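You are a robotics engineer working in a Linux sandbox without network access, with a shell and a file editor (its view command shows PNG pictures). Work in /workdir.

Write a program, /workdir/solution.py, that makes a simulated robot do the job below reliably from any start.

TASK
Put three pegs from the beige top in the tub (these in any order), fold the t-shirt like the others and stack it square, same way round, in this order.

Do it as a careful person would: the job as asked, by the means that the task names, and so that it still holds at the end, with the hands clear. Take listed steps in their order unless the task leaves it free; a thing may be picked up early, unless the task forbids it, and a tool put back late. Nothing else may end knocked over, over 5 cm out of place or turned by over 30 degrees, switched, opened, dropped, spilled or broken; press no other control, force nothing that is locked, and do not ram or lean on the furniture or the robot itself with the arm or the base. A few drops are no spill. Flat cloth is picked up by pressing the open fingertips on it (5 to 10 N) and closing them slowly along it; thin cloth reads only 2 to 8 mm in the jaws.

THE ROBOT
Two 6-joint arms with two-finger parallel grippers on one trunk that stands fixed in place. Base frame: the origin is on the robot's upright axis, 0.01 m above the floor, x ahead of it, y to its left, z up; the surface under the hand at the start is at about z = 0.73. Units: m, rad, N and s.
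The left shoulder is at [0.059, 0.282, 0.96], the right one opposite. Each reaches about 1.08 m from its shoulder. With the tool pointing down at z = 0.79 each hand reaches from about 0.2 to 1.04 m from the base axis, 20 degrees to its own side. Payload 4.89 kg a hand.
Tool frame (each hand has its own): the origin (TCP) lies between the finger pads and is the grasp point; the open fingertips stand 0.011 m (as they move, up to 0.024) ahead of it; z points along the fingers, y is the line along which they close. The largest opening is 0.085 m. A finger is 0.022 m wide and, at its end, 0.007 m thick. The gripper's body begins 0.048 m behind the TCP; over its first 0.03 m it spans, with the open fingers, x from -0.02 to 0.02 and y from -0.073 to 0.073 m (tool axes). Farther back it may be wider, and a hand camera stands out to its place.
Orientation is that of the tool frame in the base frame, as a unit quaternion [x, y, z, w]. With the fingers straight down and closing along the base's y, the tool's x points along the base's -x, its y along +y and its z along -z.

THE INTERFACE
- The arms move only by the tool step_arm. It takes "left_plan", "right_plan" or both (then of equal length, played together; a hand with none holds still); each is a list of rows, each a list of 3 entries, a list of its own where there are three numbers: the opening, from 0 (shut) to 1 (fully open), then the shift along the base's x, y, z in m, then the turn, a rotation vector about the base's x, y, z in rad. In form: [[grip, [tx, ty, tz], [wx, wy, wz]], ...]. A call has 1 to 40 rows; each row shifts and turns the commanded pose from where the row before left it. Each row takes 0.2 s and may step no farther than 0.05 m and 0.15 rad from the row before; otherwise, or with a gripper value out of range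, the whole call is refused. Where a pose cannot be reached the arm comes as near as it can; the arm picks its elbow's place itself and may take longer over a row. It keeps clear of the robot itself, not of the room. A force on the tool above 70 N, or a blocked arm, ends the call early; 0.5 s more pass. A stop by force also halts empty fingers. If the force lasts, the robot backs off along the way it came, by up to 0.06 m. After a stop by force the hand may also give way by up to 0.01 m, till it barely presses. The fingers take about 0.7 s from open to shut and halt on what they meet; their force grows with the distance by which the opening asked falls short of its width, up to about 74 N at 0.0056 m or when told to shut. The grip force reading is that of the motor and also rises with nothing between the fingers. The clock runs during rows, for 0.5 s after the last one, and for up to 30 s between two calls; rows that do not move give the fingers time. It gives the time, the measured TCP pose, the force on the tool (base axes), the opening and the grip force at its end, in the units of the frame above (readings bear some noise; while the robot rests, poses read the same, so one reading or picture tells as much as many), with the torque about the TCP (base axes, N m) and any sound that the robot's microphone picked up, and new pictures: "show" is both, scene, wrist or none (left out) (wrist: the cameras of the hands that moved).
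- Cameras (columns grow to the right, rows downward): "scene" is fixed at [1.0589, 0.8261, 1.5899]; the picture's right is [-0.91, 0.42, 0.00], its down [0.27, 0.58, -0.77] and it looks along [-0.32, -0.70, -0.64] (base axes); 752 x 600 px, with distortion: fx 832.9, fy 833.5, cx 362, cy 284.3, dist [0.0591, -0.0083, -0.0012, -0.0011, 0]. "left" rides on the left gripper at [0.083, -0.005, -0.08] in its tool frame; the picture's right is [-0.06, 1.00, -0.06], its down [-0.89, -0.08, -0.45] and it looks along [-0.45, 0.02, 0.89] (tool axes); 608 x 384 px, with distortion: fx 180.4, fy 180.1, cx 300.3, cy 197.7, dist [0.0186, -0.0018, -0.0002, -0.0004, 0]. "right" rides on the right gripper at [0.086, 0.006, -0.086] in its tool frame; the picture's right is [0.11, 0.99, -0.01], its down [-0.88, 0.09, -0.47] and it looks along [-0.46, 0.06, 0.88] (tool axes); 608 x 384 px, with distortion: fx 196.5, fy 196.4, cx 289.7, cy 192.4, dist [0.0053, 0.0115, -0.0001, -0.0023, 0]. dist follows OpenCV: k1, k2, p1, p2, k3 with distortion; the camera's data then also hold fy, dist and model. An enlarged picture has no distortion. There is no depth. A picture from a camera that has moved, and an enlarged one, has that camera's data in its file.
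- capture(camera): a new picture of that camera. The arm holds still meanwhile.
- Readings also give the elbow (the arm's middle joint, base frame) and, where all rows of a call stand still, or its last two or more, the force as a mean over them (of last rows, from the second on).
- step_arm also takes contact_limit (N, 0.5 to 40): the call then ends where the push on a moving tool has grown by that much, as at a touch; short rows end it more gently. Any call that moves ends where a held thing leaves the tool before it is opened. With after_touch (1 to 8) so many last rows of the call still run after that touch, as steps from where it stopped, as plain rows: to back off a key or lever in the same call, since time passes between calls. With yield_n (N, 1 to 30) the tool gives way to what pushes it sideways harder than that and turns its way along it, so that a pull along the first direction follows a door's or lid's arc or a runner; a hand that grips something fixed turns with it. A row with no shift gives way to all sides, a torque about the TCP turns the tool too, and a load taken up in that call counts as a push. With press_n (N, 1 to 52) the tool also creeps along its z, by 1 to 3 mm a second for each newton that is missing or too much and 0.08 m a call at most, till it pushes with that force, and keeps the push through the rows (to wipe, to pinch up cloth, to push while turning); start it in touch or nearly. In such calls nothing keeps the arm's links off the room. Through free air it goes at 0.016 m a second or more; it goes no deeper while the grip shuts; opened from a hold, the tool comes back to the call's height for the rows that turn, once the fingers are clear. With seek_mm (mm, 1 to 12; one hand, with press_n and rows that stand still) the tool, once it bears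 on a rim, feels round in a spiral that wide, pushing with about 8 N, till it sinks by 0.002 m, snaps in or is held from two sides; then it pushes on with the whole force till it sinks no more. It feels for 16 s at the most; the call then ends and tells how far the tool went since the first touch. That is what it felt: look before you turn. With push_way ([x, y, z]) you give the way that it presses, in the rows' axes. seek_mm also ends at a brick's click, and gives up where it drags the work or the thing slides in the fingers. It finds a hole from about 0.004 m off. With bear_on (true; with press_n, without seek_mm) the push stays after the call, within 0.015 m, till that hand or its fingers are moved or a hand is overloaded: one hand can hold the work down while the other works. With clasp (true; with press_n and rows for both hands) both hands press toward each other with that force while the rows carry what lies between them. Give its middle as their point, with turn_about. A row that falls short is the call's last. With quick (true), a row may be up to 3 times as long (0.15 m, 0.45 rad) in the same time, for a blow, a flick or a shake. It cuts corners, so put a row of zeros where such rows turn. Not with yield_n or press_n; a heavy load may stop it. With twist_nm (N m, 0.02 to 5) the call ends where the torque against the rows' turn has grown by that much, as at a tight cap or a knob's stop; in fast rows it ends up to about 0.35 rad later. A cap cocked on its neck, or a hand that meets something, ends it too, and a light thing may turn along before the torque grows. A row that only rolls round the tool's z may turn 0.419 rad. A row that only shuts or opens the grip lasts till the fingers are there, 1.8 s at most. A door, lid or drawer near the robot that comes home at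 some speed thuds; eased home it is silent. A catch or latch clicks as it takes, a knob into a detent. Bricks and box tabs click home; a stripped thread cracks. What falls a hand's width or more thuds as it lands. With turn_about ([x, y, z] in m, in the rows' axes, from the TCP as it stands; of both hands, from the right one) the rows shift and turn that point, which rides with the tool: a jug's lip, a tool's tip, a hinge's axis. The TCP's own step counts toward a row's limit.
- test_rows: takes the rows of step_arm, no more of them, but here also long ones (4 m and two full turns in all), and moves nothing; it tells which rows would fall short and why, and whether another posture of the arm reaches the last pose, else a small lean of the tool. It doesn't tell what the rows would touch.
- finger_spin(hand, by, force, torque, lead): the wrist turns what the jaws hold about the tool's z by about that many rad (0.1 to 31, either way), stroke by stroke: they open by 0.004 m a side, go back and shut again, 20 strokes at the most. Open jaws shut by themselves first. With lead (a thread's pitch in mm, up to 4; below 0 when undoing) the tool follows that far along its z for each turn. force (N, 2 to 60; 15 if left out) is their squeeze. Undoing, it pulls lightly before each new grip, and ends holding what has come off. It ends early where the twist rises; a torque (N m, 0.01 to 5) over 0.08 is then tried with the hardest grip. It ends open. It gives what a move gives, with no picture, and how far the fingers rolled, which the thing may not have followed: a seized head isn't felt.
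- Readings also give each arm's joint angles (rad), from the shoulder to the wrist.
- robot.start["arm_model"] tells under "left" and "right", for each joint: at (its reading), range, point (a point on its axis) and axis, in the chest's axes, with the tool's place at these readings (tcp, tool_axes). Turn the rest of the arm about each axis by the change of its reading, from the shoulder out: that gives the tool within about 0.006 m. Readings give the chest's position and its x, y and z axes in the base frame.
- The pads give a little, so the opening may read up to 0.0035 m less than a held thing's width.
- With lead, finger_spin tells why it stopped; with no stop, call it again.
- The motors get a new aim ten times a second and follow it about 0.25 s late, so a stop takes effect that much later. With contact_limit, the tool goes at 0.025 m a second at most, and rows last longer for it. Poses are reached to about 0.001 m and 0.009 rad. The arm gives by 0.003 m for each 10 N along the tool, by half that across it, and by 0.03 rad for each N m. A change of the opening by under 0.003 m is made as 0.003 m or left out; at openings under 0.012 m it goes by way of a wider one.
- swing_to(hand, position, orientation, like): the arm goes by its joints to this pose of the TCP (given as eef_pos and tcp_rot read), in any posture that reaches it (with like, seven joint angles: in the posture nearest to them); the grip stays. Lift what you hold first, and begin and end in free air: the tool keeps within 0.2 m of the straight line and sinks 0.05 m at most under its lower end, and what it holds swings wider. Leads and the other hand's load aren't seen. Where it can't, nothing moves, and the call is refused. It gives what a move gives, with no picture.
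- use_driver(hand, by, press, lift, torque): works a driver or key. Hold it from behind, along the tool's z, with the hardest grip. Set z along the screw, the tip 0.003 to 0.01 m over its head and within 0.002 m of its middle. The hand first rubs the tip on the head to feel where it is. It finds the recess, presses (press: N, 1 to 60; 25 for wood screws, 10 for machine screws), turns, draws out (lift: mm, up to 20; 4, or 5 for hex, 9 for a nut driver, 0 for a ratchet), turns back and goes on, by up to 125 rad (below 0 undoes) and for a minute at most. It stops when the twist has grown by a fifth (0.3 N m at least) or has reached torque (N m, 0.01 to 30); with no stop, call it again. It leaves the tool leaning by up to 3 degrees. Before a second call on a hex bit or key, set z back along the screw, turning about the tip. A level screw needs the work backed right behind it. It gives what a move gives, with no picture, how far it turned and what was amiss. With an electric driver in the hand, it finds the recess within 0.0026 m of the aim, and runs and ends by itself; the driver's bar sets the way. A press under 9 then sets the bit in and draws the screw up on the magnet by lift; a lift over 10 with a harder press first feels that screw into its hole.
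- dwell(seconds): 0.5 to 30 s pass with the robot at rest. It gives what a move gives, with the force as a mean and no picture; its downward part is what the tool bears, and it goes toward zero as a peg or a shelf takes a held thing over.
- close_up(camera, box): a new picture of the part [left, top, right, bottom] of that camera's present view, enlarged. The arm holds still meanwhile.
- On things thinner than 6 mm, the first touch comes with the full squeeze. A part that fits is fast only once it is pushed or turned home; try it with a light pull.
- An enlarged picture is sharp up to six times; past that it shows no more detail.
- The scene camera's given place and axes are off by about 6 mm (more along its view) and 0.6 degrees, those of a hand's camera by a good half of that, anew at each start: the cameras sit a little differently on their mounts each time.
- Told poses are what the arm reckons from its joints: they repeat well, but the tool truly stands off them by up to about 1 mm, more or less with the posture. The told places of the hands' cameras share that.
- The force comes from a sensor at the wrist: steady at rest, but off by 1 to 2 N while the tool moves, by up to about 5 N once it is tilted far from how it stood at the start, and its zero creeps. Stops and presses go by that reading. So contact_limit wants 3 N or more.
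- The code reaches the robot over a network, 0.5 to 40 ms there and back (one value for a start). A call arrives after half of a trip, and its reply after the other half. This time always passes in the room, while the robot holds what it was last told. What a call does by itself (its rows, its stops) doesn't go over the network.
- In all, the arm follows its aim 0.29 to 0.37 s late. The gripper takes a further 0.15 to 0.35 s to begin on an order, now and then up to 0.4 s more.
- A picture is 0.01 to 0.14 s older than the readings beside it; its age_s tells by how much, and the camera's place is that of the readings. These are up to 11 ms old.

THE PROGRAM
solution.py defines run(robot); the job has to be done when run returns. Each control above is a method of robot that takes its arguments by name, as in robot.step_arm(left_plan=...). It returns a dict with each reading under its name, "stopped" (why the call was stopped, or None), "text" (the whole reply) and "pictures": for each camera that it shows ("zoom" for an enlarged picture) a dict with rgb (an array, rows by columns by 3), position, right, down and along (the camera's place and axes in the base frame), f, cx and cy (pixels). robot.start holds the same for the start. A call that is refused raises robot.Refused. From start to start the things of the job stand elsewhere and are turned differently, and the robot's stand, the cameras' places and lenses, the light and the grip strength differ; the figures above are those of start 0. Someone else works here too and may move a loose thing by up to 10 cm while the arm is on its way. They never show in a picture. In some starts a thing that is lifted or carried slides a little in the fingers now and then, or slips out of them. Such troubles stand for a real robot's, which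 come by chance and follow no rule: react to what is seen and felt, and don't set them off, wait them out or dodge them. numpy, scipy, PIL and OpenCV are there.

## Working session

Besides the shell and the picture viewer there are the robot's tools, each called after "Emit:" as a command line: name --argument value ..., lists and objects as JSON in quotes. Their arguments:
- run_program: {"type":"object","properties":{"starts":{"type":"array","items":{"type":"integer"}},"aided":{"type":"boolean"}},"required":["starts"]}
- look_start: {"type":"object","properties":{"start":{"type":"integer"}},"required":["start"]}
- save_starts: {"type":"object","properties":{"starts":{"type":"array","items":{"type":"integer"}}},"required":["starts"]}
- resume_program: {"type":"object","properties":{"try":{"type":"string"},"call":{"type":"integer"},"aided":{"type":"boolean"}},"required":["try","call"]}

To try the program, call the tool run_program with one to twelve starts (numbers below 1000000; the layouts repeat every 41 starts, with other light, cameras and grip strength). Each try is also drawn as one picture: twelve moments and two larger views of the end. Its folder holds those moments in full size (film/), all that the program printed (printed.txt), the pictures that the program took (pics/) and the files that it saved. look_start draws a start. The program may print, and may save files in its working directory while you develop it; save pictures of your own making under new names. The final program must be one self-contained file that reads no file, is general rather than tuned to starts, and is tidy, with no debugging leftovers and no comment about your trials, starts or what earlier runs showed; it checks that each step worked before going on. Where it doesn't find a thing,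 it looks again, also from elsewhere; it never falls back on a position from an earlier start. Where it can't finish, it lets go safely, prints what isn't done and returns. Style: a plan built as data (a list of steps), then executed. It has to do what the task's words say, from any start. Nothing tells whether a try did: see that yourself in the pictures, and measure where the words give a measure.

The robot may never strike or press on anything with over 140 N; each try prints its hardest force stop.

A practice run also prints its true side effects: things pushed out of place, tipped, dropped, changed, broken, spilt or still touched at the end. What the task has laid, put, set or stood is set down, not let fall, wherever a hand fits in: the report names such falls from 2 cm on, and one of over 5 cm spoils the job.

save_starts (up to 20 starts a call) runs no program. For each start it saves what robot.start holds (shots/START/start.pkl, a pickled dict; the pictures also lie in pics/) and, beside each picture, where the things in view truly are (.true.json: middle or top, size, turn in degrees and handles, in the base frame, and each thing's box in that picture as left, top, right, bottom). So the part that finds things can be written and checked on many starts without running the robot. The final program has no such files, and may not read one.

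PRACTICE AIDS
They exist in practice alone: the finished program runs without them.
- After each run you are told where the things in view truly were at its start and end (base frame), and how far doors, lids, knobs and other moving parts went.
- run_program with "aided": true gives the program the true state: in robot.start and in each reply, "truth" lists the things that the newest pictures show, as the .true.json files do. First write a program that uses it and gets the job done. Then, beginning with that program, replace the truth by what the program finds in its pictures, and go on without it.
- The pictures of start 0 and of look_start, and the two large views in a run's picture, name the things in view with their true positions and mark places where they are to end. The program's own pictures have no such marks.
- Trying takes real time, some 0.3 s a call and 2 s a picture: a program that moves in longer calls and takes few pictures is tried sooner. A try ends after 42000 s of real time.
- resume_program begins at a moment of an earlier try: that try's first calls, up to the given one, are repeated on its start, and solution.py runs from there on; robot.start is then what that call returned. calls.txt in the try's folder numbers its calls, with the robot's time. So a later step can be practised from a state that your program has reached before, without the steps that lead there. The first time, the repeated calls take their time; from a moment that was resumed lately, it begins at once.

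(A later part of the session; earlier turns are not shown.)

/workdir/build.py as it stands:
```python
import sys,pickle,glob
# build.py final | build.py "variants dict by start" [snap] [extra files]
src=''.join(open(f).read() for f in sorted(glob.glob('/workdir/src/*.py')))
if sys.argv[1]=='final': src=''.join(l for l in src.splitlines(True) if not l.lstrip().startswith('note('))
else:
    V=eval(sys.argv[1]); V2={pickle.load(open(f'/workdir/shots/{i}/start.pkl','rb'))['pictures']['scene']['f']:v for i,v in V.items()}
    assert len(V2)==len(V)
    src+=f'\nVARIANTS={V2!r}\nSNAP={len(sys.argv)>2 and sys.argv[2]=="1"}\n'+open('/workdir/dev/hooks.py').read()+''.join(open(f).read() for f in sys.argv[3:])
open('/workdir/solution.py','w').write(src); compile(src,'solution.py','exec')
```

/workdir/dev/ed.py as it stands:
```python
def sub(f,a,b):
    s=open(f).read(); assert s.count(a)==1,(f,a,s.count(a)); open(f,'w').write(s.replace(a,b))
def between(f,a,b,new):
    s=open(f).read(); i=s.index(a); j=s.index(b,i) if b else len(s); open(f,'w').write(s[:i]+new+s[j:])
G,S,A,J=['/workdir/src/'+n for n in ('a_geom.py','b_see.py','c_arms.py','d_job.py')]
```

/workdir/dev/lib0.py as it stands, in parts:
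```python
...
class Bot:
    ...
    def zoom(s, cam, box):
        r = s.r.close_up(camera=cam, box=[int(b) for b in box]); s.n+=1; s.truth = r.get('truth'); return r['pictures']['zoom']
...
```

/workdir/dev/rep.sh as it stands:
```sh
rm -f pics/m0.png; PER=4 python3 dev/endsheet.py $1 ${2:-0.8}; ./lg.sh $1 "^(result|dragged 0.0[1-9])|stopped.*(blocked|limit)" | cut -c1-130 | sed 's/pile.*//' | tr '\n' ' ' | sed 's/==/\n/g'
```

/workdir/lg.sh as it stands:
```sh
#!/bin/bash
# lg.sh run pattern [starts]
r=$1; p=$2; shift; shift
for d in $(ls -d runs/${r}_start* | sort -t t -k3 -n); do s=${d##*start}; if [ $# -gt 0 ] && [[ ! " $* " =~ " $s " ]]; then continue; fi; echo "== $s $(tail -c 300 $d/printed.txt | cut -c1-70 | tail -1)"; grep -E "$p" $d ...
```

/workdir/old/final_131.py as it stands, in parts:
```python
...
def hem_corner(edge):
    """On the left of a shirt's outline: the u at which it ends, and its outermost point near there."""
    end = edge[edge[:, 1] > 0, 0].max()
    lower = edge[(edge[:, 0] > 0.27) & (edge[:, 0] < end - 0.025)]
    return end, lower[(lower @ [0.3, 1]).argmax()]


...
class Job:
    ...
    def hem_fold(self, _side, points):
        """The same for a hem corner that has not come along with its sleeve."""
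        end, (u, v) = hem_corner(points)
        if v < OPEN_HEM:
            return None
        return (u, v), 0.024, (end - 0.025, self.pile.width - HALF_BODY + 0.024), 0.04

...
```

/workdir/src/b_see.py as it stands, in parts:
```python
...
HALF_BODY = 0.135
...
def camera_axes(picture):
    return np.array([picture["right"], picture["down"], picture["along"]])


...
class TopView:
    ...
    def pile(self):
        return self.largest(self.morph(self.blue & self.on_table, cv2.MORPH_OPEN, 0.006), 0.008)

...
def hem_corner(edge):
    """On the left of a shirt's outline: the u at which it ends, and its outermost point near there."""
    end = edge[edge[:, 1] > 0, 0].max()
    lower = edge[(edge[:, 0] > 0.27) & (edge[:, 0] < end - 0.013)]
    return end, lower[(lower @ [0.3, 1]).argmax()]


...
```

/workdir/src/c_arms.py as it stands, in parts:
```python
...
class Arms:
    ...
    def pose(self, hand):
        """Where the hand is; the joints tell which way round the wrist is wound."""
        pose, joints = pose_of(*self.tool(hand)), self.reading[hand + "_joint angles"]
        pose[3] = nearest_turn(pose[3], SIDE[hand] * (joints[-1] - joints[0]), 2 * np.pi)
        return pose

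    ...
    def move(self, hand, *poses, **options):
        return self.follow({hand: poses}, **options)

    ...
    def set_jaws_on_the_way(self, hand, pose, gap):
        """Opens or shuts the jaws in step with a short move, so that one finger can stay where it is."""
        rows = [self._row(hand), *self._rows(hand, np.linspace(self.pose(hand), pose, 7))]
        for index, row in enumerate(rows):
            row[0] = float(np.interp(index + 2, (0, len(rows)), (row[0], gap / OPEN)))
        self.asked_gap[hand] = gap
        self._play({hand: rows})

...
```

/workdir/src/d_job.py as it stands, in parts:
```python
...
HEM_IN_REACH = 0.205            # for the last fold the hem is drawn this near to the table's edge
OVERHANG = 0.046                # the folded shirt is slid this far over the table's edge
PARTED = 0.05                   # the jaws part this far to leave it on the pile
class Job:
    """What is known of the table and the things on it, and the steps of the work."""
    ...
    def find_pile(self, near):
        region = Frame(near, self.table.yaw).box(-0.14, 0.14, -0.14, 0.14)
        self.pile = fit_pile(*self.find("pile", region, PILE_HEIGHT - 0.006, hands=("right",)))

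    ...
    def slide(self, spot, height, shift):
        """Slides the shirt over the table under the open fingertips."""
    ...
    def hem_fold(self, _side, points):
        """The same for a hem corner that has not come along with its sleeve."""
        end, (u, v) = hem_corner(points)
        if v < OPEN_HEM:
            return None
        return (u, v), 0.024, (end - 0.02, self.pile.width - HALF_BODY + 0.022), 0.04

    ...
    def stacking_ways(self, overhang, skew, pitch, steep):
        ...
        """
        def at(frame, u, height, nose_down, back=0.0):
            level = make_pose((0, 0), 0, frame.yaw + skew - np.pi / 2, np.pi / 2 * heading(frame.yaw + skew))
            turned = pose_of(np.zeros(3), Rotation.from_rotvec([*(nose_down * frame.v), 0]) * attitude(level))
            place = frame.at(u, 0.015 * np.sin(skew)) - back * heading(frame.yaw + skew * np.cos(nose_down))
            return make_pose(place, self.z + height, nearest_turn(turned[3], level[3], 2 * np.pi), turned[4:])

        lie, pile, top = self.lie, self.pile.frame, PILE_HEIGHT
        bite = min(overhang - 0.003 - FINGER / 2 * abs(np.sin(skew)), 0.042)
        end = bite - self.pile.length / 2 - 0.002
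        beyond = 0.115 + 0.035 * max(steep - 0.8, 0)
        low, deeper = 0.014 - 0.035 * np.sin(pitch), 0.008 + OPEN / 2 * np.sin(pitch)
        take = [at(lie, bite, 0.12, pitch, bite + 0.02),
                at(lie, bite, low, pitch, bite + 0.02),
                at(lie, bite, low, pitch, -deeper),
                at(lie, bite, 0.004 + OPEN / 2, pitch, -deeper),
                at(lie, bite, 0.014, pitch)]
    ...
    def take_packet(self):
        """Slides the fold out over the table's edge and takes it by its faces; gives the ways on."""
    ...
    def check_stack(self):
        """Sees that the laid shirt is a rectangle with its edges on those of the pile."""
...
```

View /workdir/pics/m0.png

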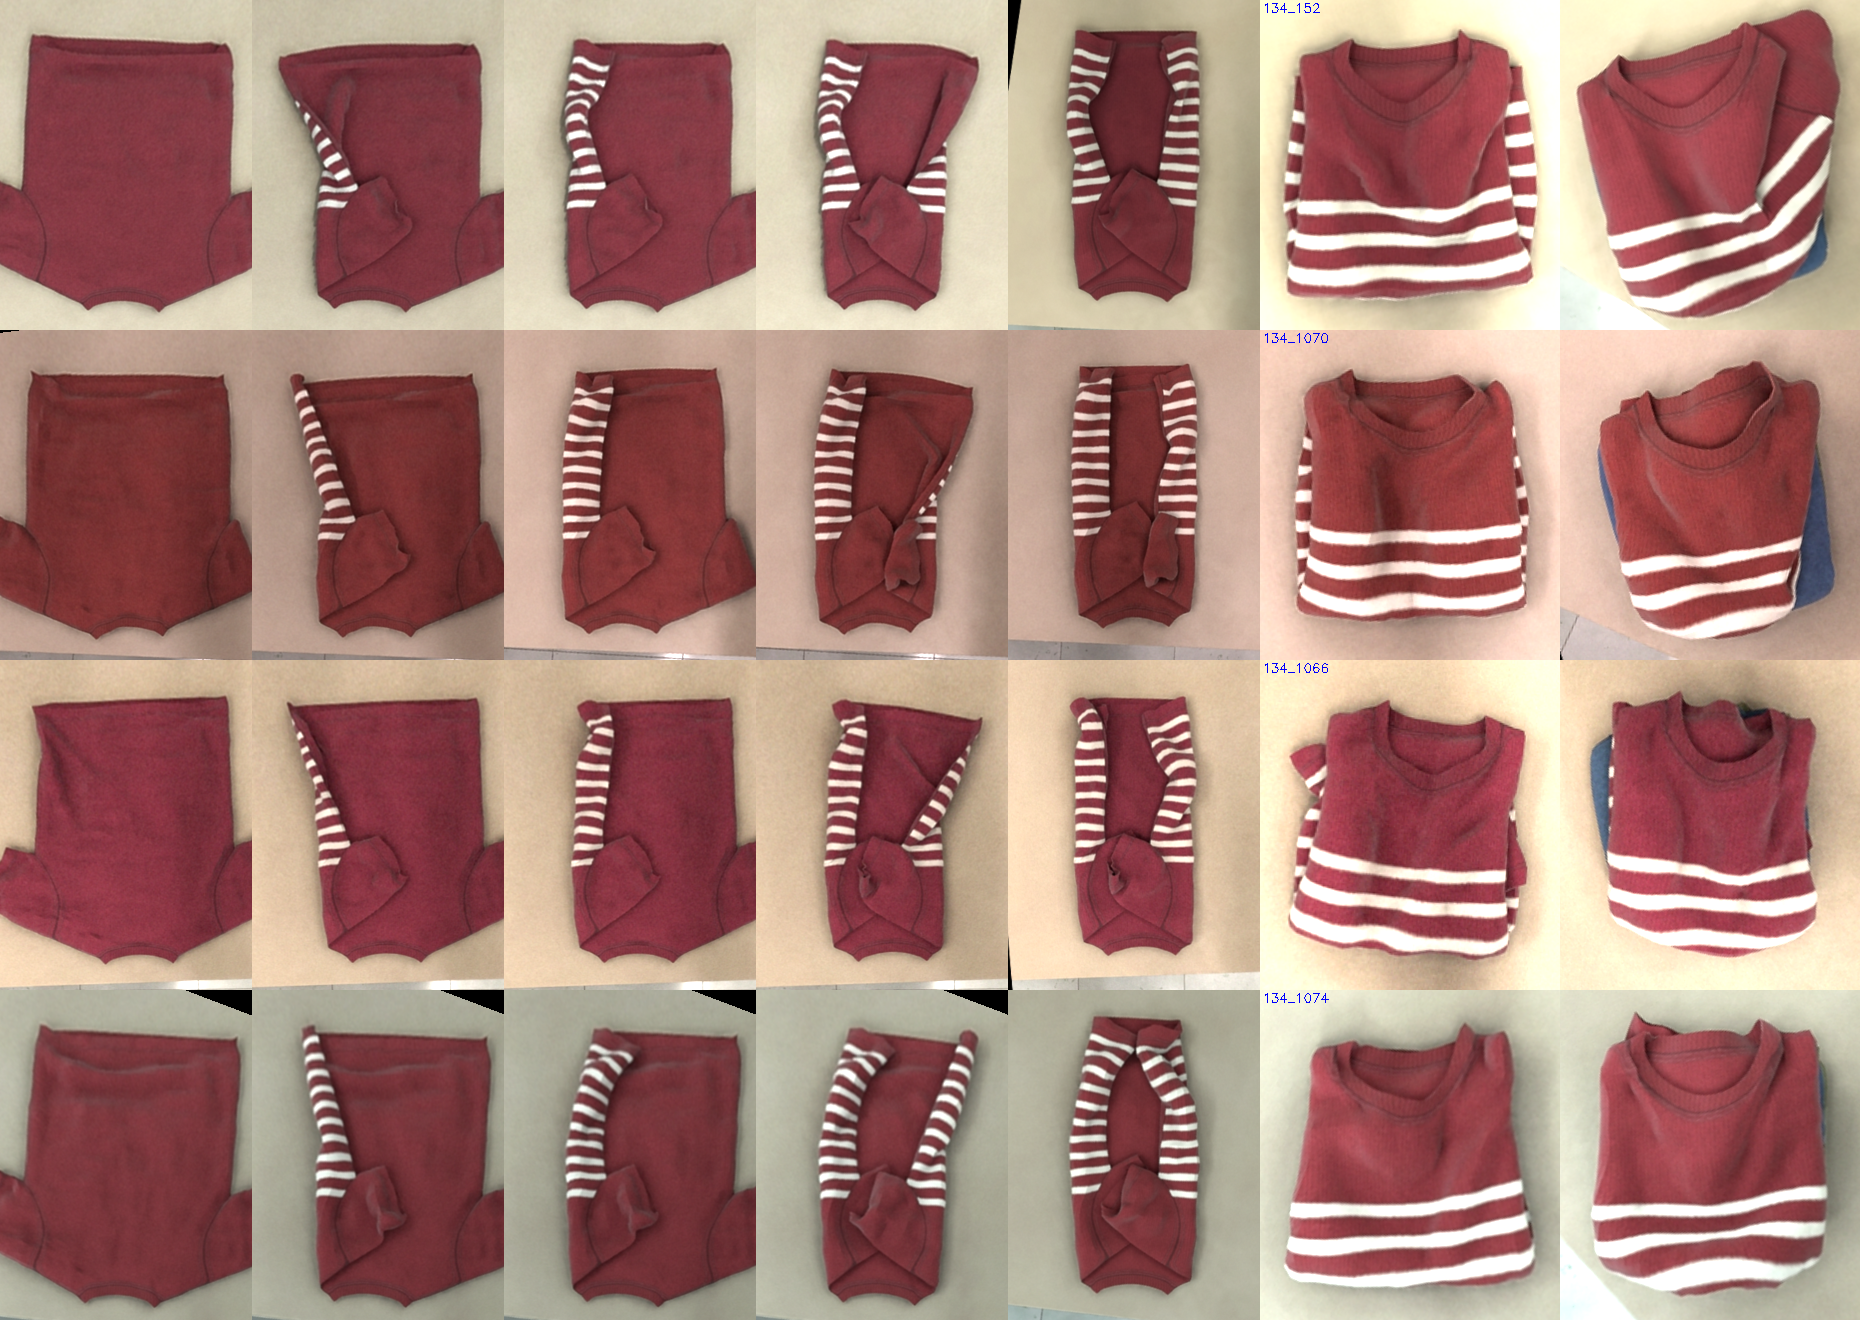

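```bash
cd /workdir && cat rs.py; cat dev/takeshot.py; cat dev/takeside.py; cat dev/halfshot.py; cat dev/hv.sh; cat dev/sv.sh; ls runs/134_start152 | head -50; ls runs/134_start152/film
```

```text
import sys,glob,pickle,re,os,numpy as np
# rs.py RUN step "variants" snap [last step]: solution that goes on from the first call of a step in the tries of RUN
run,step,V=sys.argv[1],sys.argv[2],eval(sys.argv[3]); snap=len(sys.argv)>4 and sys.argv[4]=='1'; stop=sys.argv[5] if len(sys.argv)>5 else None
ST={}
for d in sorted(glob.glob(f'runs/{run}_*')):
    st=int(d.split('start')[1]); log=open(d+'/log.txt').read()
    m=re.search(r'^\[(\d+)\] '+step+r'[/ ]',log,re.M)
    if not m: continue
    n=int(m[1])-1
    if os.environ.get('AT'):
        AT=eval(os.environ['AT'])
        if st not in AT: continue
        n=int(re.findall(r'^\[(\d+)\] '+AT[st][0]+' ',log,re.M)[AT[st][1]])
    x=pickle.load(open(sorted(glob.glob(d+f'/v*_{step}.pkl'))[0],'rb')); x.pop('truth')
    clock=float(open(d+'/calls.txt').read().split('\n%d '%n)[1].split()[0])
    x['fv']=float(re.search(r'fence \[ *\S+ +([-\d.]+)',log)[1]); x['K']=V.get(st,V.get('all',{}))
    p=re.search(r'packet \(\(([\d.]+)\), \(([\d.]+)',log); x['packet']=p and (float(p[1]),float(p[2]))
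    ST[clock]=x; print(os.path.basename(d),n,end='; ')
os.system(f'python3 build.py "{{}}" {int(snap)}')
open('solution.py','a').write(f'''
from numpy import array
ST={ST!r}
def _restore(j):
    x=ST[min(ST,key=lambda c:abs(c-j.arms.reading['clock']))]
    j.z=x['z0']; j.table=Frame(*x['table']); j.tub=Box(Frame(*x['tub']),.1,.1); j.pile=Box(Frame(*x['pile']),.169,.152)
    if 'back' in x: j.lie=Frame(*x['back']); j.shirt_at=j.lie.at(.18,0)
    else: j.shirt_at=j.table.at(.2,0)
    if x['packet'] and 'back' in x: j.packet=Box(j.lie.moved(x['packet'][0]/2),*x['packet'])
    j.arms.fence=j.table.moved(.25,x['fv'],np.pi/2)
    for h in HANDS: j.arms.mounts[h].error=x['err'][h]
_n=[s.__name__ for _,s in PLAN]
PLAN=[('restore',_restore)]+PLAN[_n.index({step!r}):{f"_n.index({stop!r})+1" if stop else ""}]
'''+''.join(open(f).read() for f in os.environ.get('X','').split()))

_sj = Arms.set_jaws
def _sj2(self, hands, gap):
    r = self.robot
    if gap == 0: cv2.imwrite(f'w{r.n:03d}.jpg', r.capture(camera='right')['pictures']['right']['rgb'][:, :, ::-1])
    _sj(self, hands, gap)
Arms.set_jaws = _sj2
_hc = Job.holds_cloth
def _hc2(self, *h):
    r = self.arms.robot; cv2.imwrite(f'w{r.n:03d}.jpg', r.capture(camera='right')['pictures']['right']['rgb'][:, :, ::-1]); return _hc(self, *h)
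Job.holds_cloth = _hc2
def _pk(j): j.packet = j.look_at_packet()
PLAN.insert(1, ('pk', _pk))

def _side(j, tag):
    r = j.arms.robot; c = j.lie.at(0.03, 0)
    pic = j.arms.picture('left', Frame(c, j.lie.yaw).box(-.1, .1, -.08, .08), j.z)
    cv2.imwrite(f'side{r.n:03d}_{tag}.jpg', pic['rgb'][:, :, ::-1])
def _take_packet(self):
    for _ in range(4):
        overhang = -self.table.local(self.lie.origin)[0]
        if overhang < 0.025:
            self.slide(self.lie.at(0.08, 0), 0.045, (overhang - OVERHANG) * self.lie.u)
        seen = self.look_at_packet()
        self.lie = seen.frame.moved(seen.length / 2 - max(seen.length, self.packet.length - 0.006))
        overhang = -self.table.local(self.lie.origin)[0]
        if overhang < 0.025:
            continue
        take, *ways_on = self.choose_ways(overhang)
        self.arms.move("right", *take[:2], gap=OPEN)
        v = self.table.local(self.lie.origin)[1]
        eye = make_pose(self.table.at(0.02, v + 0.2), self.z + 0.075, self.table.yaw - np.pi, -1.3 * self.table.v)
        eye = make_pose(self.table.at(-0.15, v + 0.24), self.z + 0.0, self.table.yaw - np.pi / 2 * 0, -1.0 * self.table.v)
        eye = make_pose(self.table.at(0.03, v + 0.2), self.z + 0.075, self.table.yaw, -1.2 * self.table.v)
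        self.arms.move('left', shifted(eye, z=0.1), eye, gap=0.01)
        _side(self, 'a'); _pickle.dump((self.arms.picture('right'), self.lie.origin, self.lie.yaw, self.z), open('front.pkl','wb'))
        last = take[1]
        for p in take[2:4]:
            for s in (1,):
                self.arms.move("right", last + s * (p - last), speed=0.06); _side(self, 'b')
            last = p
        self.arms.set_jaws_on_the_way("right", take[4], 0.02); self.arms.set_jaws(["right"], 0); _side(self, 'c')
        self.arms.move('left', shifted(eye, z=0.1)); self.arms.park('left', self.z + .09)
        return ways_on
Job.take_packet = _take_packet
Job.stand_clear = lambda j: None

def _shot(j, tag, at):
    r = j.arms.robot
    if not hasattr(j, 'sc'): j.sc = r.capture(camera='scene')['pictures']['scene']
    p = j.sc; ray = camera_axes(p) @ (np.array([*at, j.z + .03]) - p['position'])
    c = np.array([p['cx'], p['cy']]) + p['f'] * ray[:2] / ray[2]; h = p['f'] * .12 / ray[2]
    for hand in HANDS:
        pic = j.arms.picture(hand, Frame(j.arms.pose(hand)[:2], j.lie.yaw).box(-.07, .06, -.03, .03), j.z + .03)
        cv2.imwrite(f'side_{hand}{r.n:03d}_{tag}.jpg', pic['rgb'][:, :, ::-1])
_lg = Job.let_go
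def _let_go(self, hands, *a, **k):
    if len(hands) < 2: return _lg(self, hands, *a, **k)
    at = self.arms.pose('left')[:2]; pass
    fo = self.arms.follow
    def fo2(paths, **o):
        _shot(self, 'open', at)
        fo({h: paths[h][:1] for h in paths}, **o); _shot(self, 'slid', at)
        fo({h: paths[h][1:] for h in paths}, **o)
    self.arms.follow = fo2; _lg(self, hands, *a, **k); self.arms.follow = fo
Job.let_go = _let_go
Job.stand_clear = lambda j: None
_fh = Job.fold_half
def fold_half(self):
    self.packet = fit_folded(self.lie.world(self.outline(0.12)), self.lie.yaw); _fh(self)
PLAN = [(n, fold_half if s is Job.fold_half else s) for n, s in PLAN]
rm -f pics/m0.png; d=$(ls -d runs/* | tail -1); n=$(basename $d | sed 's/_start/_/')
python3 dev/ph2.py 360 $n -- fold_half:-1 stack:-1 check_stack:-1; python3 mont.py pics/m1.png 4 0.65 $d/side_left*.jpg $d/side_right*.jpg; python3 -c "
import cv2,numpy as np
a,b=cv2.imread('pics/m1.png'),cv2.imread('pics/m0.png'); w=max(a.shape[1],b.shape[1])
cv2.imwrite('pics/m0.png',np.vstack([np.pad(i,((0,0),(0,w-i.shape[1]),(0,0))) for i in (a,b)]))"; grep -E "^(packet|hem|grips|SHORT|result|choice)" $d/log.txt | cut -c1-200
rm -f pics/m0.png; d=$(ls -d runs/* | tail -1); python3 mont.py pics/m0.png 3 0.7 $d/side*.jpg $(ls $d/pics/*zoom*.png | tail -1) $(ls $d/pics/*right*.png | tail -1); grep -E "^(packet|choice|result|SHORT)" $d/log.txt | cut -c1-200; grep -E "^\[.* stack.* r " $d/log.txt | tail -9 | cut -c1-140
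calls.txt
film
film.png
log.txt
pics
printed.txt
solution.py
v005_survey.jpg
v005_survey.pkl
v008_survey.jpg
v008_survey.pkl
v011_survey.jpg
v011_survey.pkl
v032_survey.jpg
v032_survey.pkl
v034_survey.jpg
v034_survey.pkl
v036_survey.jpg
v036_survey.pkl
v039_survey.jpg
v039_survey.pkl
v041_stow_pegs.jpg
v041_stow_pegs.pkl
v043_stow_pegs.jpg
v043_stow_pegs.pkl
v045_stow_pegs.jpg
v045_stow_pegs.pkl
v051_stow_pegs.jpg
v051_stow_pegs.pkl
v056_stow_pegs.jpg
v056_stow_pegs.pkl
v058_stow_pegs.jpg
v058_stow_pegs.pkl
v060_stow_pegs.jpg
v060_stow_pegs.pkl
v066_stow_pegs.jpg
v066_stow_pegs.pkl
v071_stow_pegs.jpg
v071_stow_pegs.pkl
v073_stow_pegs.jpg
v073_stow_pegs.pkl
v075_stow_pegs.jpg
v075_stow_pegs.pkl
v081_stow_pegs.jpg
v081_stow_pegs.pkl
v086_stow_pegs.jpg
v086_stow_pegs.pkl
v088_open_hem.jpg
v088_open_hem.pkl
v092_open_hem.jpg
00_0s.png
01_29s.png
02_51s.png
03_77s.png
04_96s.png
05_124s.png
06_148s.png
07_187s.png
08_227s.png
09_291s.png
10_344s.png
11_413s.png
```

```bash
cd /workdir && cat dev/stepstack4.py; cat dev/hooks.py | head -70; sed -n 1,60p src/a_geom.py
```

```text
def _shot(j, tag):
    r = j.arms.robot
    if not hasattr(j, 'sc'): j.sc = r.capture(camera='scene')['pictures']['scene']
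    p = j.sc; ray = camera_axes(p) @ (np.array([*j.pile.frame.origin, j.z + .1]) - p['position'])
    c = np.array([p['cx'], p['cy']]) + p['f'] * ray[:2] / ray[2]; h = p['f'] * .16 / ray[2]
    c = np.clip(c, h, np.array([752, 600]) - h - 1)
    z = r.close_up(camera='scene', box=[int(x) for x in (*(c - h), *(c + h))])['pictures']['zoom']
    cv2.imwrite(f's{r.n:03d}_{tag}.jpg', z['rgb'][:, :, ::-1])
    cv2.imwrite(f'w{r.n:03d}_{tag}.jpg', r.capture(camera='right')['pictures']['right']['rgb'][:, :, ::-1])
def _stack(self):
    self.find_pile(self.pile.frame.origin)
    lift, lay, leave = self.take_packet()
    self.arms.move("right", *lift, speed=0.14); _shot(self, 'lift')
    for p in lay: self.arms.move("right", p, speed=0.08); _shot(self, 'lay')
    self.arms.move("right", leave[0], speed=0.008, gap=0.05)
    self.arms.move("right", *leave[1:], speed=0.08)
PLAN = [(n, _stack if s is Job.stack else s) for n, s in PLAN]
Job.stand_clear=lambda j:None


# ---- development hooks
import time as _time, pickle as _pickle, sys as _sys, traceback as _tb
_run = run
class _Spy:
    def __init__(s, robot):
        s.r = robot; s.start = robot.start; s.Refused = robot.Refused; s.n = 0; s.t0 = _time.time(); s.log = open('log.txt', 'w', buffering=1); s.truth = None; s.k = 0
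    def note(s, *a):
        import re; print(re.sub(r'(\d\.\d{4})\d+', r'\1', ' '.join(map(str, a)).replace('np.float64', '')), file=s.log)
    def where(s):
        return '/'.join(f.name for f in _tb.extract_stack() if hasattr(Job, f.name) and f.name not in ('travel', '__init__'))
    def __getattr__(s, name):
        def call(**k):
            w = s.where()
            cloth = name == 'step_arm' and not w.startswith(('survey', 'stow')) and 'look' not in w and w and (any(0 < k[p][-1][0] < .2 or k[p][-1][0] == 0 for p in k if p.endswith('_plan')))
            L = getattr(s.r, name)(**k); s.n += 1
            if L.get('truth'): s.truth = L['truth']
            if name == 'step_arm':
                s.note(f"[{s.n}] {w} t={L['clock']:.1f} w={_time.time()-s.t0:.0f}", *[f"| {h[0]} {L[h+'_eef_pos']} F{L[h+'_contact_force']} g{L[h+'_finger_gap']} {L[h+'_grip_force']}" for h in HANDS if h+'_plan' in k], (L['stopped'] or '')[:150])
                if SNAP and not w.startswith(('survey', 'stow')) and 'look' not in w and any(k[p][-1][0] == 0 and L[p[:-5]+'_finger_gap'] > .0005 for p in k if p.endswith('_plan')):
                    p = s.r.capture(camera='scene')['pictures']['scene']; s.n += 1
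                    cv2.imwrite(f's{s.n:03d}_{w.split("/")[0]}.jpg', p['rgb'][:, :, ::-1])
            return L
        return call
_view = Job.view
def _view2(self, hand, points, height, zoom=True):
    v = _view(self, hand, points, height, zoom); s = self.arms.robot
    im = v.rgb[:, :, ::-1].copy(); im[~v.seen] //= 2
    name = f'v{s.n:03d}_{s.where().split("/")[0]}'
    cv2.imwrite(name + '.jpg', im, [1, 93])
    _pickle.dump(dict(corner=v.corner, z=v.z, eye=v.eye, hand=hand, truth=s.truth, err={h: self.arms.mounts[h].error for h in HANDS}, z0=self.z,
        **{k: (f.origin, f.yaw) for k, f in (('table', self.table), ('back', self.lie), ('pile', self.pile and self.pile.frame), ('tub', self.tub and self.tub.frame)) if f}), open(name + '.pkl', 'wb'))
    s.note('   view', name, hand, np.round(v.eye, 3))
    return v
Job.view = _view2
def run(robot):
    spy = _Spy(robot)
    K.update(VARIANTS.get(robot.start['pictures'].get('scene',{}).get('f'), {})) if 'K' in globals() else 0
    globals()['note'] = spy.note
    jobs = []; init = Job.__init__
    def init2(self, r): init(self, r); jobs.append(self)
    Job.__init__ = init2
    try: _run(spy)
    finally:
        j = jobs[0]
        spy.note('z', j.z, 'table', j.table and (j.table.origin, j.table.yaw), 'pile', j.pile and (j.pile.frame.origin, j.pile.frame.yaw, j.pile[1:]), 'err', {h: np.round(j.arms.mounts[h].error*1000, 1) for h in HANDS})

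_pl=Arms._play
def _pl2(self,rows,**o):
    want={h:self.tool(h)[0]+np.sum([r[1] for r in rows[h]],0) for h in rows}
    r=_pl(self,rows,**o)
    for h in rows:
        e=self.tool(h)[0]-want[h]
        if not r and 'press_n' not in o and length(e)>.006: note('SHORT',h,np.round(e,3),self.reading[h+'_joint angles'],self.reading[h+'_elbow'],round(pose_stretch(h,self.pose(h)),3),self.reading['text'][:400].replace('\n',' ').split('clock')[0])
    return r
Arms._play=_pl2
"""Pegs into the tub, then the t-shirt folded like those on the pile and stacked on it.

The shirt lies face up, so it is first turned over by drawing it across the table's near
edge.  Its sides are folded onto its back and its collar is folded over to the hem, which
brings the chest to the top.  That packet is slid to the table's edge, taken by its fold
and laid on the pile, collar on collar.

A pose is [x, y, z, yaw, lean_x, lean_y]: the place of the shut fingertips, the hand's turn
about the vertical, and the way (length: the angle) that the fingers point off straight down.
"""
from collections import namedtuple
from itertools import combinations, product

import cv2
import numpy as np
from scipy import ndimage, optimize
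from scipy.spatial.transform import Rotation

HANDS = ("left", "right")
SIDE = {"left": 1, "right": -1}
OTHER = {"left": "right", "right": "left"}
OPEN = 0.085        # widest gap of the jaws
FINGER = 0.022      # width of a finger
TIP = 0.023         # nearly shut fingertips stand this far ahead of the TCP
ROW_TIME, ROW_TURN, MOST_ROWS = 0.2, 0.145, 40
UPPER_ARM = 0.425
WALL_MARGIN = 0.057  # least distance of the arm's joints from the table's end by the wall
STRETCH = 0.803     # most that is asked of upper arm and forearm together
EASY_STRETCH = STRETCH - 0.015
DOWN = Rotation.from_quat([0, 1, 0, 0])


class Trouble(Exception):
    """A step cannot be finished."""


# ---------------------------------------------------------------- geometry

def heading(angle):
    return np.array([np.cos(angle), np.sin(angle)])


def bearing(vector):
    return float(np.arctan2(vector[1], vector[0]))


def length(vector):
    return float(np.linalg.norm(vector))


def nearest_turn(angle, to, period=np.pi):
    """The angle, shifted by whole periods to lie nearest to another."""
    return to + (angle - to + period / 2) % period - period / 2


class Frame:
    """Axes on the table: u ahead, v to the left of it."""

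    def __init__(self, origin, yaw):
        self.origin, self.yaw = np.array(origin[:2], float), float(yaw)
```

```bash
cd /workdir && python3 - <<'E'
exec(open('dev/ed.py').read())
sub(S,'(edge[:, 0] < end - 0.013)]','(edge[:, 0] < end - 0.025)]')
sub(J,'return (u, v), 0.024, (end - 0.02, self.pile.width - HALF_BODY + 0.022), 0.04','return (u, v), 0.024, (end - 0.025, self.pile.width - HALF_BODY + 0.024), 0.04')
E
cat > dev/liftshot.py <<'E'

def _shot(j, tag):
    r = j.arms.robot
    if not hasattr(j, 'sc'): j.sc = r.capture(camera='scene')['pictures']['scene']
    at = j.arms.pose('right')[:3]; at[2] = (at[2] + j.z + .05) / 2
    p = j.sc; ray = camera_axes(p) @ (at + [.03, 0, 0] - p['position'])
    c = np.array([p['cx'], p['cy']]) + p['f'] * ray[:2] / ray[2]; h = p['f'] * .15 / ray[2]
    c = np.clip(c, h, np.array([752, 600]) - h - 1)
    z = r.close_up(camera='scene', box=[int(x) for x in (*(c - h), *(c + h))])['pictures']['zoom']
    cv2.imwrite(f'side{r.n:03d}_{tag}.jpg', z['rgb'][:, :, ::-1])
    cv2.imwrite(f'w{r.n:03d}_{tag}.jpg', r.capture(camera='right')['pictures']['right']['rgb'][:, :, ::-1])
def stack(self):
    self.find_pile(self.pile.frame.origin)
    lift, lay, leave = self.take_packet()
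    for p in lift: self.arms.move("right", p, speed=0.14); _shot(self, 'lift')
    for p in (lay[:2], lay[2:3], lay[3:]): self.arms.move("right", *p, speed=0.08); _shot(self, 'lay')
    self.arms.set_jaws_on_the_way("right", leave[0], PARTED)
    self.arms.move("right", *leave[1:], speed=0.08)
PLAN = [(n, stack if s is Job.stack else s) for n, s in PLAN]
Job.stand_clear=lambda j:None
E
cat > dev/lv.sh <<'E'
rm -f pics/m0.png; d=$(ls -d runs/* | tail -1)
python3 - $d <<'P'
import cv2,glob,sys,numpy as np
d=sys.argv[1]
a=[cv2.resize(cv2.imread(f),(300,300),interpolation=cv2.INTER_AREA) for f in sorted(glob.glob(d+'/side*.jpg'))]
b=[cv2.resize(cv2.imread(f)[:,110:494],(300,300),interpolation=cv2.INTER_AREA) for f in sorted(glob.glob(d+'/w*.jpg'))]
c=cv2.imread(sorted(glob.glob(d+'/v*check_stack.jpg'))[-1]); n=c.shape[0]; c=cv2.resize(c[n//6:-n//6,n//6:-n//6],(300,300))
cv2.imwrite('pics/m0.png',np.vstack([np.hstack(a),np.hstack(b[:1]+b[2:]+[c])]))
P
grep -E "^(packet|choice|result|SHORT)" $d/log.txt | cut -c1-200;  grep "stack/take_packet t" $d/log.txt | tail -1
E
X=dev/liftshot.py python3 rs.py 134 stack "{}" 0
```

```text
134_start106 169; 134_start1066 176; 134_start1069 199; 134_start1070 186; 134_start1071 167; 134_start1074 188; 134_start1076 140; 134_start1077 154; 134_start114 172; 134_start150 166; 134_start152 181; 134_start42 201; 
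```

Emit:
resume_program --try "134_start152" --call 181

```text
start 152: the program ran to its end; ended at 411 s after 37 calls; force stops 0; side effects: none; picture: runs/135_start152/film.png
truly, at the start (base frame, m): peg middle [0.669, 0.288, 0.751], turned -49.0 degrees; shirt tub top [0.835, 0.269, 0.749], turned -77.0 degrees; peg middle [0.701, 0.318, 0.751], turned -67.0 degrees; peg middle [0.744, 0.233, 0.751], turned -101.0 degrees; striped t-shirt middle [0.854, -0.032, 0.748], its own corners (two of the hem, then the upper outer ends) [[0.766, 0.03, 0.762], [0.697, -0.194, 0.75], [0.978, -0.22, 0.748], [0.894, 0.189, 0.747]], the middle of its top edge [1.009, 0.0, 0.747], 100% lying open; tub middle [0.835, 0.269, 0.762], turned -77.0 degrees; folded blue t-shirt middle [0.798, -0.372, 0.774]; folded green t-shirt middle [0.806, -0.371, 0.755]
truly, at the end (base frame, m): peg middle [0.859, 0.274, 0.755], turned -78.0 degrees; shirt tub top [0.835, 0.269, 0.749], turned -77.0 degrees; peg middle [0.838, 0.27, 0.755], turned -79.0 degrees; peg middle [0.816, 0.263, 0.755], turned -78.0 degrees; striped t-shirt middle [0.804, -0.372, 0.8], its own corners (two of the hem, then the upper outer ends) [[0.814, -0.296, 0.786], [0.886, -0.325, 0.784], [0.886, -0.328, 0.788], [0.831, -0.4, 0.807]], the middle of its top edge [0.854, -0.314, 0.797], 27% lying open; folded blue t-shirt middle [0.798, -0.373, 0.774]; folded green t-shirt middle [0.806, -0.371, 0.755]
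The shirt is stacked, its edges within 18 mm of the pile's.
```

```bash
cd /workdir && bash dev/lv.sh
```

```text
packet ((0.1720), (0.1634)) [-0.0387  0.0085] 0.0047
choice ((-0.15), 0.12, 0.8) 0.0387
result [0.19  0.146] [ 4. 10. 18. -4.] -0.18 pile [0.169 0.153]
[14] stack/take_packet t=390.3 w=84 | r [0.6075, -0.0495, 0.7618] F[2.4, -2.3, -2.1] g0.0048 34.7 
```

View /workdir/pics/m0.png

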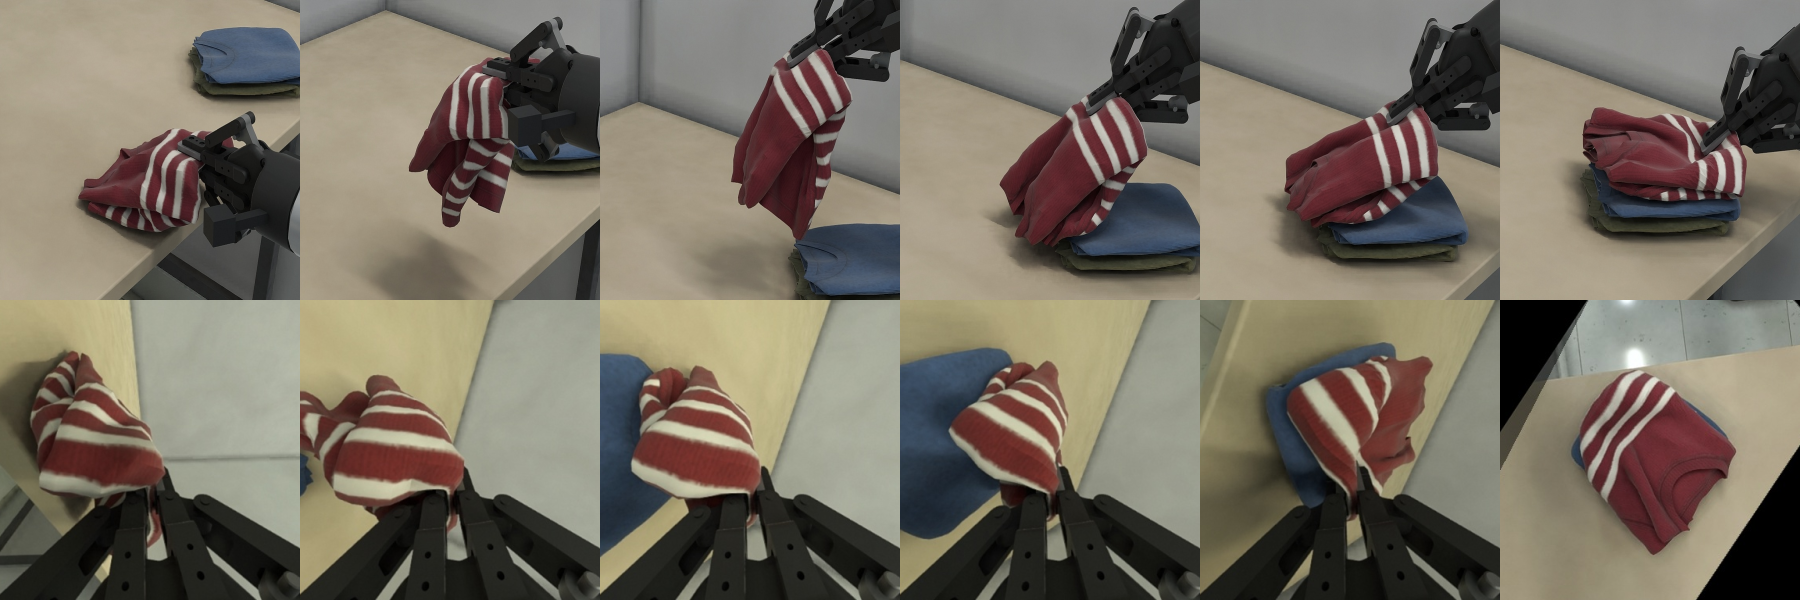

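```bash
cd /workdir && cp -r src old/src_135 && python3 - <<'E'
exec(open('dev/ed.py').read())
sub(J,'OVERHANG = 0.046 ','OVERHANG = 0.06  ')
sub(J,'abs(np.sin(skew)), 0.042)','abs(np.sin(skew)), 0.052)')
sub(J,'self.slide(self.lie.at(0.08, 0), 0.045,','self.slide(self.lie.at(0.09, 0), 0.045,')
E
X=dev/liftshot.py python3 rs.py 134 stack "{}" 0
```

```text
134_start106 169; 134_start1066 176; 134_start1069 199; 134_start1070 186; 134_start1071 167; 134_start1074 188; 134_start1076 140; 134_start1077 154; 134_start114 172; 134_start150 166; 134_start152 181; 134_start42 201; 
```

Emit:
resume_program --try "134_start152" --call 181

```text
start 152: the program ran to its end; ended at 411 s after 37 calls; force stops 0; side effects: none; picture: runs/136_start152/film.png
truly, at the start (base frame, m): peg middle [0.669, 0.288, 0.751], turned -49.0 degrees; shirt tub top [0.835, 0.269, 0.749], turned -77.0 degrees; peg middle [0.701, 0.318, 0.751], turned -67.0 degrees; peg middle [0.744, 0.233, 0.751], turned -101.0 degrees; striped t-shirt middle [0.854, -0.032, 0.748], its own corners (two of the hem, then the upper outer ends) [[0.766, 0.03, 0.762], [0.697, -0.194, 0.75], [0.978, -0.22, 0.748], [0.894, 0.189, 0.747]], the middle of its top edge [1.009, 0.0, 0.747], 100% lying open; tub middle [0.835, 0.269, 0.762], turned -77.0 degrees; folded blue t-shirt middle [0.798, -0.372, 0.774]; folded green t-shirt middle [0.806, -0.371, 0.755]
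truly, at the end (base frame, m): peg middle [0.859, 0.274, 0.755], turned -78.0 degrees; shirt tub top [0.835, 0.269, 0.749], turned -77.0 degrees; peg middle [0.838, 0.27, 0.755], turned -79.0 degrees; peg middle [0.816, 0.263, 0.755], turned -78.0 degrees; striped t-shirt middle [0.797, -0.372, 0.802], its own corners (two of the hem, then the upper outer ends) [[0.826, -0.305, 0.799], [0.857, -0.336, 0.791], [0.828, -0.356, 0.793], [0.827, -0.394, 0.806]], the middle of its top edge [0.85, -0.305, 0.802], 24% lying open; folded blue t-shirt middle [0.798, -0.372, 0.774]; folded green t-shirt middle [0.806, -0.371, 0.755]
The shirt is stacked, its edges within 14 mm of the pile's.
```

```bash
cd /workdir && bash dev/lv.sh
```

```text
packet ((0.1539), (0.1635)) [-0.0338  0.0075] 0.0270
choice ((-0.15), 0.12, 0.8) 0.0503
result [0.163 0.146] [-14.   7.  -2.   2.] 0.03 pile [0.169 0.153]
[14] stack/take_packet t=390.4 w=104 | r [0.6078, -0.0502, 0.7621] F[2.2, -2.4, -1.8] g0.0068 19.4 
```

View /workdir/pics/m0.png

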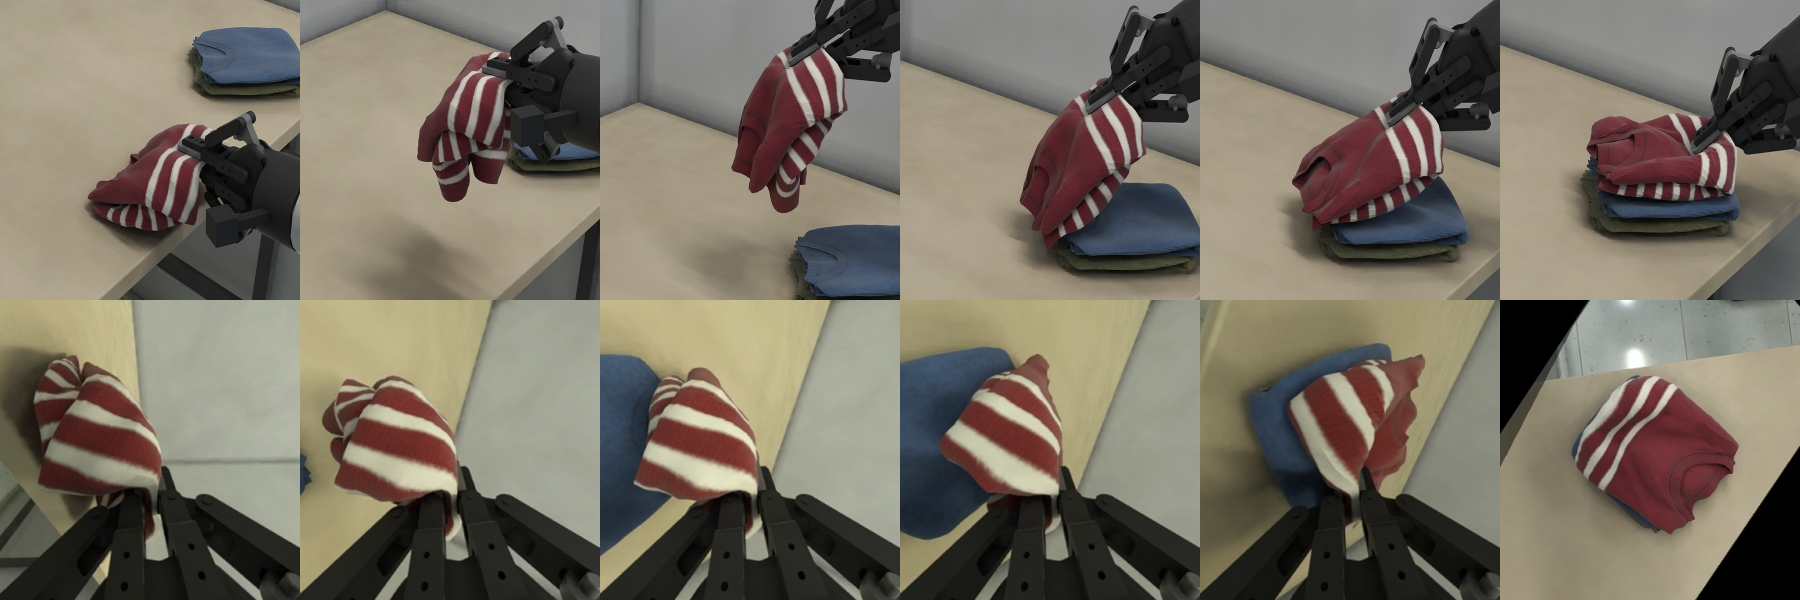

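```bash
cd /workdir && cat dev/last.sh; cat dev/endsheet.py; python3 - <<'E'
import cv2,glob,numpy as np
d='runs/136_start152'
a=cv2.imread(d+'/film.png'); print(a.shape)
b=cv2.imread(sorted(glob.glob(d+'/pics/*zoom.png'))[-1]); print(b.shape)
h=a.shape[0]; a=a[h*55//100:]
b=cv2.resize(b,None,fx=a.shape[0]/b.shape[0],fy=a.shape[0]/b.shape[0])
cv2.imwrite('pics/m0.png',np.hstack([a,b]))
E
```

```text
# last.sh N scale: sheet of the last N run folders
cd /workdir; rm -f runs/A01_*; for d in $(ls -d runs/[0-9]* | tail -$1); do ln -sfn /workdir/$d runs/A01_start${d##*start}; done; bash dev/rep.sh A01 ${2:-1.0}; echo; ./lg.sh A01 "^packet" | grep -v == | cut -c1-30 | tr '\n' ' '; rm runs/A01_*
import sys,glob,cv2,numpy as np,os
# endsheet.py run scale [starts]: strip, packet and stacked result per start
run,sc=sys.argv[1],float(sys.argv[2]); only=sys.argv[3:]; T=[]
for d in sorted(glob.glob(f'runs/{run}_*'),key=lambda d:int(d.split('start')[1].split('_')[0])):
    st=d.split('start')[1]
    if only and st not in only: continue
    h=sorted(glob.glob(d+'/v*fold_half.jpg')); c=sorted(glob.glob(d+'/v*check_stack.jpg'))
    def crop(f,a,b):
        if not f: return np.zeros((a,b,3),np.uint8)
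        im=cv2.imread(f[0]).astype(int); m=(im[...,2]>1.5*im[...,1])&(im[...,2]>60); m=cv2.morphologyEx(m.astype(np.uint8),cv2.MORPH_OPEN,np.ones((5,5)))
        p=np.argwhere(m); c=(p.min(0)+p.max(0))//2 if len(p) else np.array(im.shape[:2])//2
        im=np.pad(im,((300,300),(300,300),(0,0))).astype(np.uint8); c=c+300
        return im[c[0]-a//2:c[0]+a//2,c[1]-b//2:c[1]+b//2]
    t=np.hstack([crop(h[-4:-3],480,230),np.vstack([crop(h[-1:],240,240),crop(c[-1:],240,240)])])
    t=cv2.resize(np.clip(t*1.25,0,255).astype(np.uint8),None,fx=sc,fy=sc,interpolation=cv2.INTER_AREA if sc<1 else cv2.INTER_CUBIC); cv2.putText(t,st,(2,16),0,.6,(255,0,0),2); T.append(np.pad(t,((0,3),(0,3),(0,0))))
n=int(os.environ.get('PER',4))
while len(T)%n: T.append(T[0]*0)
cv2.imwrite('pics/m0.png',np.vstack([np.hstack(T[i:i+n]) for i in range(0,len(T),n)]))
(1000, 1280, 3)
(384, 608, 3)
```

View /workdir/pics/m0.png

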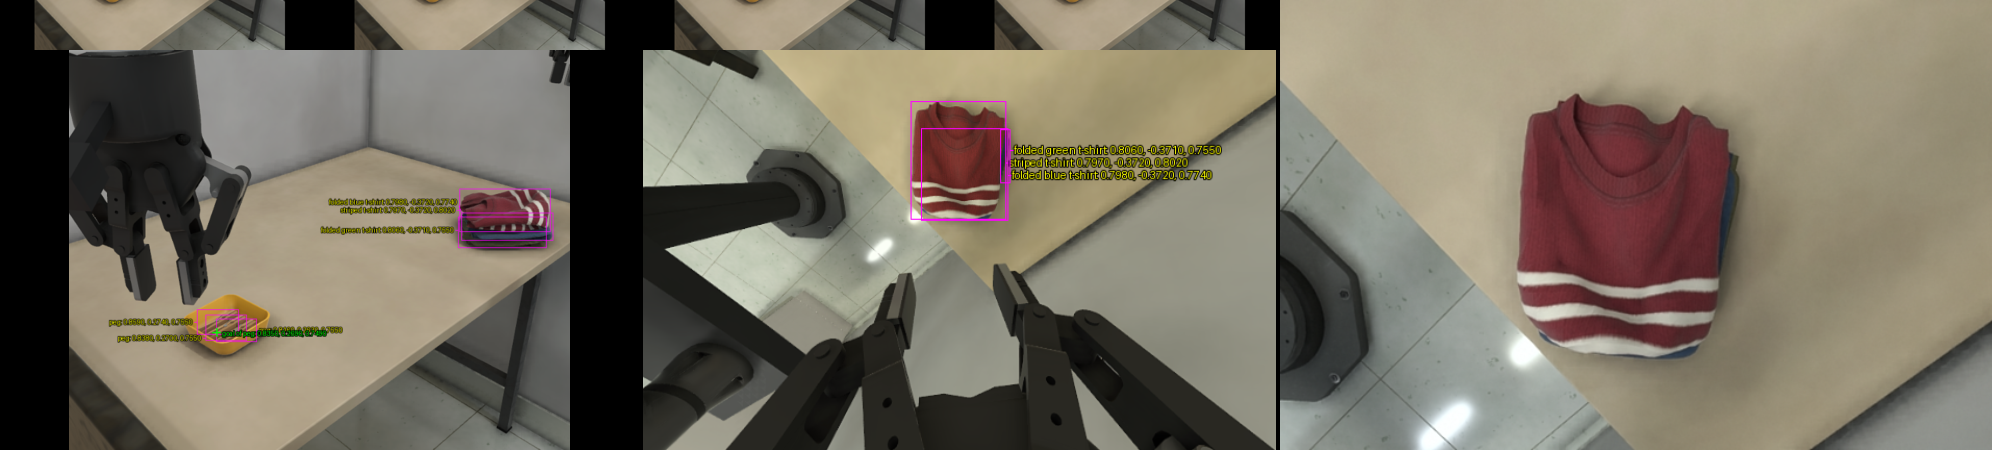

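```bash
cd /workdir && sed -i 's/self.lie.at(0.08, 0)/self.lie.at(0.09, 0)/' dev/takeside.py && X=dev/takeside.py python3 rs.py 134 stack "{}" 0
```

```text
134_start106 169; 134_start1066 176; 134_start1069 199; 134_start1070 186; 134_start1071 167; 134_start1074 188; 134_start1076 140; 134_start1077 154; 134_start114 172; 134_start150 166; 134_start152 181; 134_start42 201; 
```

Emit:
resume_program --try "134_start152" --call 181

```text
start 152: the program ran to its end; ended at 417 s after 29 calls; force stops 0; side effects: none; picture: runs/137_start152/film.png
truly, at the start (base frame, m): peg middle [0.669, 0.288, 0.751], turned -49.0 degrees; shirt tub top [0.835, 0.269, 0.749], turned -77.0 degrees; peg middle [0.701, 0.318, 0.751], turned -67.0 degrees; peg middle [0.744, 0.233, 0.751], turned -101.0 degrees; striped t-shirt middle [0.854, -0.032, 0.748], its own corners (two of the hem, then the upper outer ends) [[0.766, 0.03, 0.762], [0.697, -0.194, 0.75], [0.978, -0.22, 0.748], [0.894, 0.189, 0.747]], the middle of its top edge [1.009, 0.0, 0.747], 100% lying open; tub middle [0.835, 0.269, 0.762], turned -77.0 degrees; folded blue t-shirt middle [0.798, -0.372, 0.774]; folded green t-shirt middle [0.806, -0.371, 0.755]
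truly, at the end (base frame, m): peg middle [0.859, 0.274, 0.755], turned -78.0 degrees; shirt tub top [0.835, 0.269, 0.749], turned -77.0 degrees; peg middle [0.838, 0.27, 0.755], turned -79.0 degrees; peg middle [0.816, 0.263, 0.755], turned -78.0 degrees; striped t-shirt middle [0.799, -0.371, 0.801], its own corners (two of the hem, then the upper outer ends) [[0.831, -0.277, 0.797], [0.856, -0.335, 0.795], [0.822, -0.364, 0.793], [0.828, -0.394, 0.809]], the middle of its top edge [0.852, -0.305, 0.802], 25% lying open; folded blue t-shirt middle [0.798, -0.373, 0.774]; folded green t-shirt middle [0.806, -0.371, 0.755]
The shirt is stacked, its edges within 16 mm of the pile's.
```

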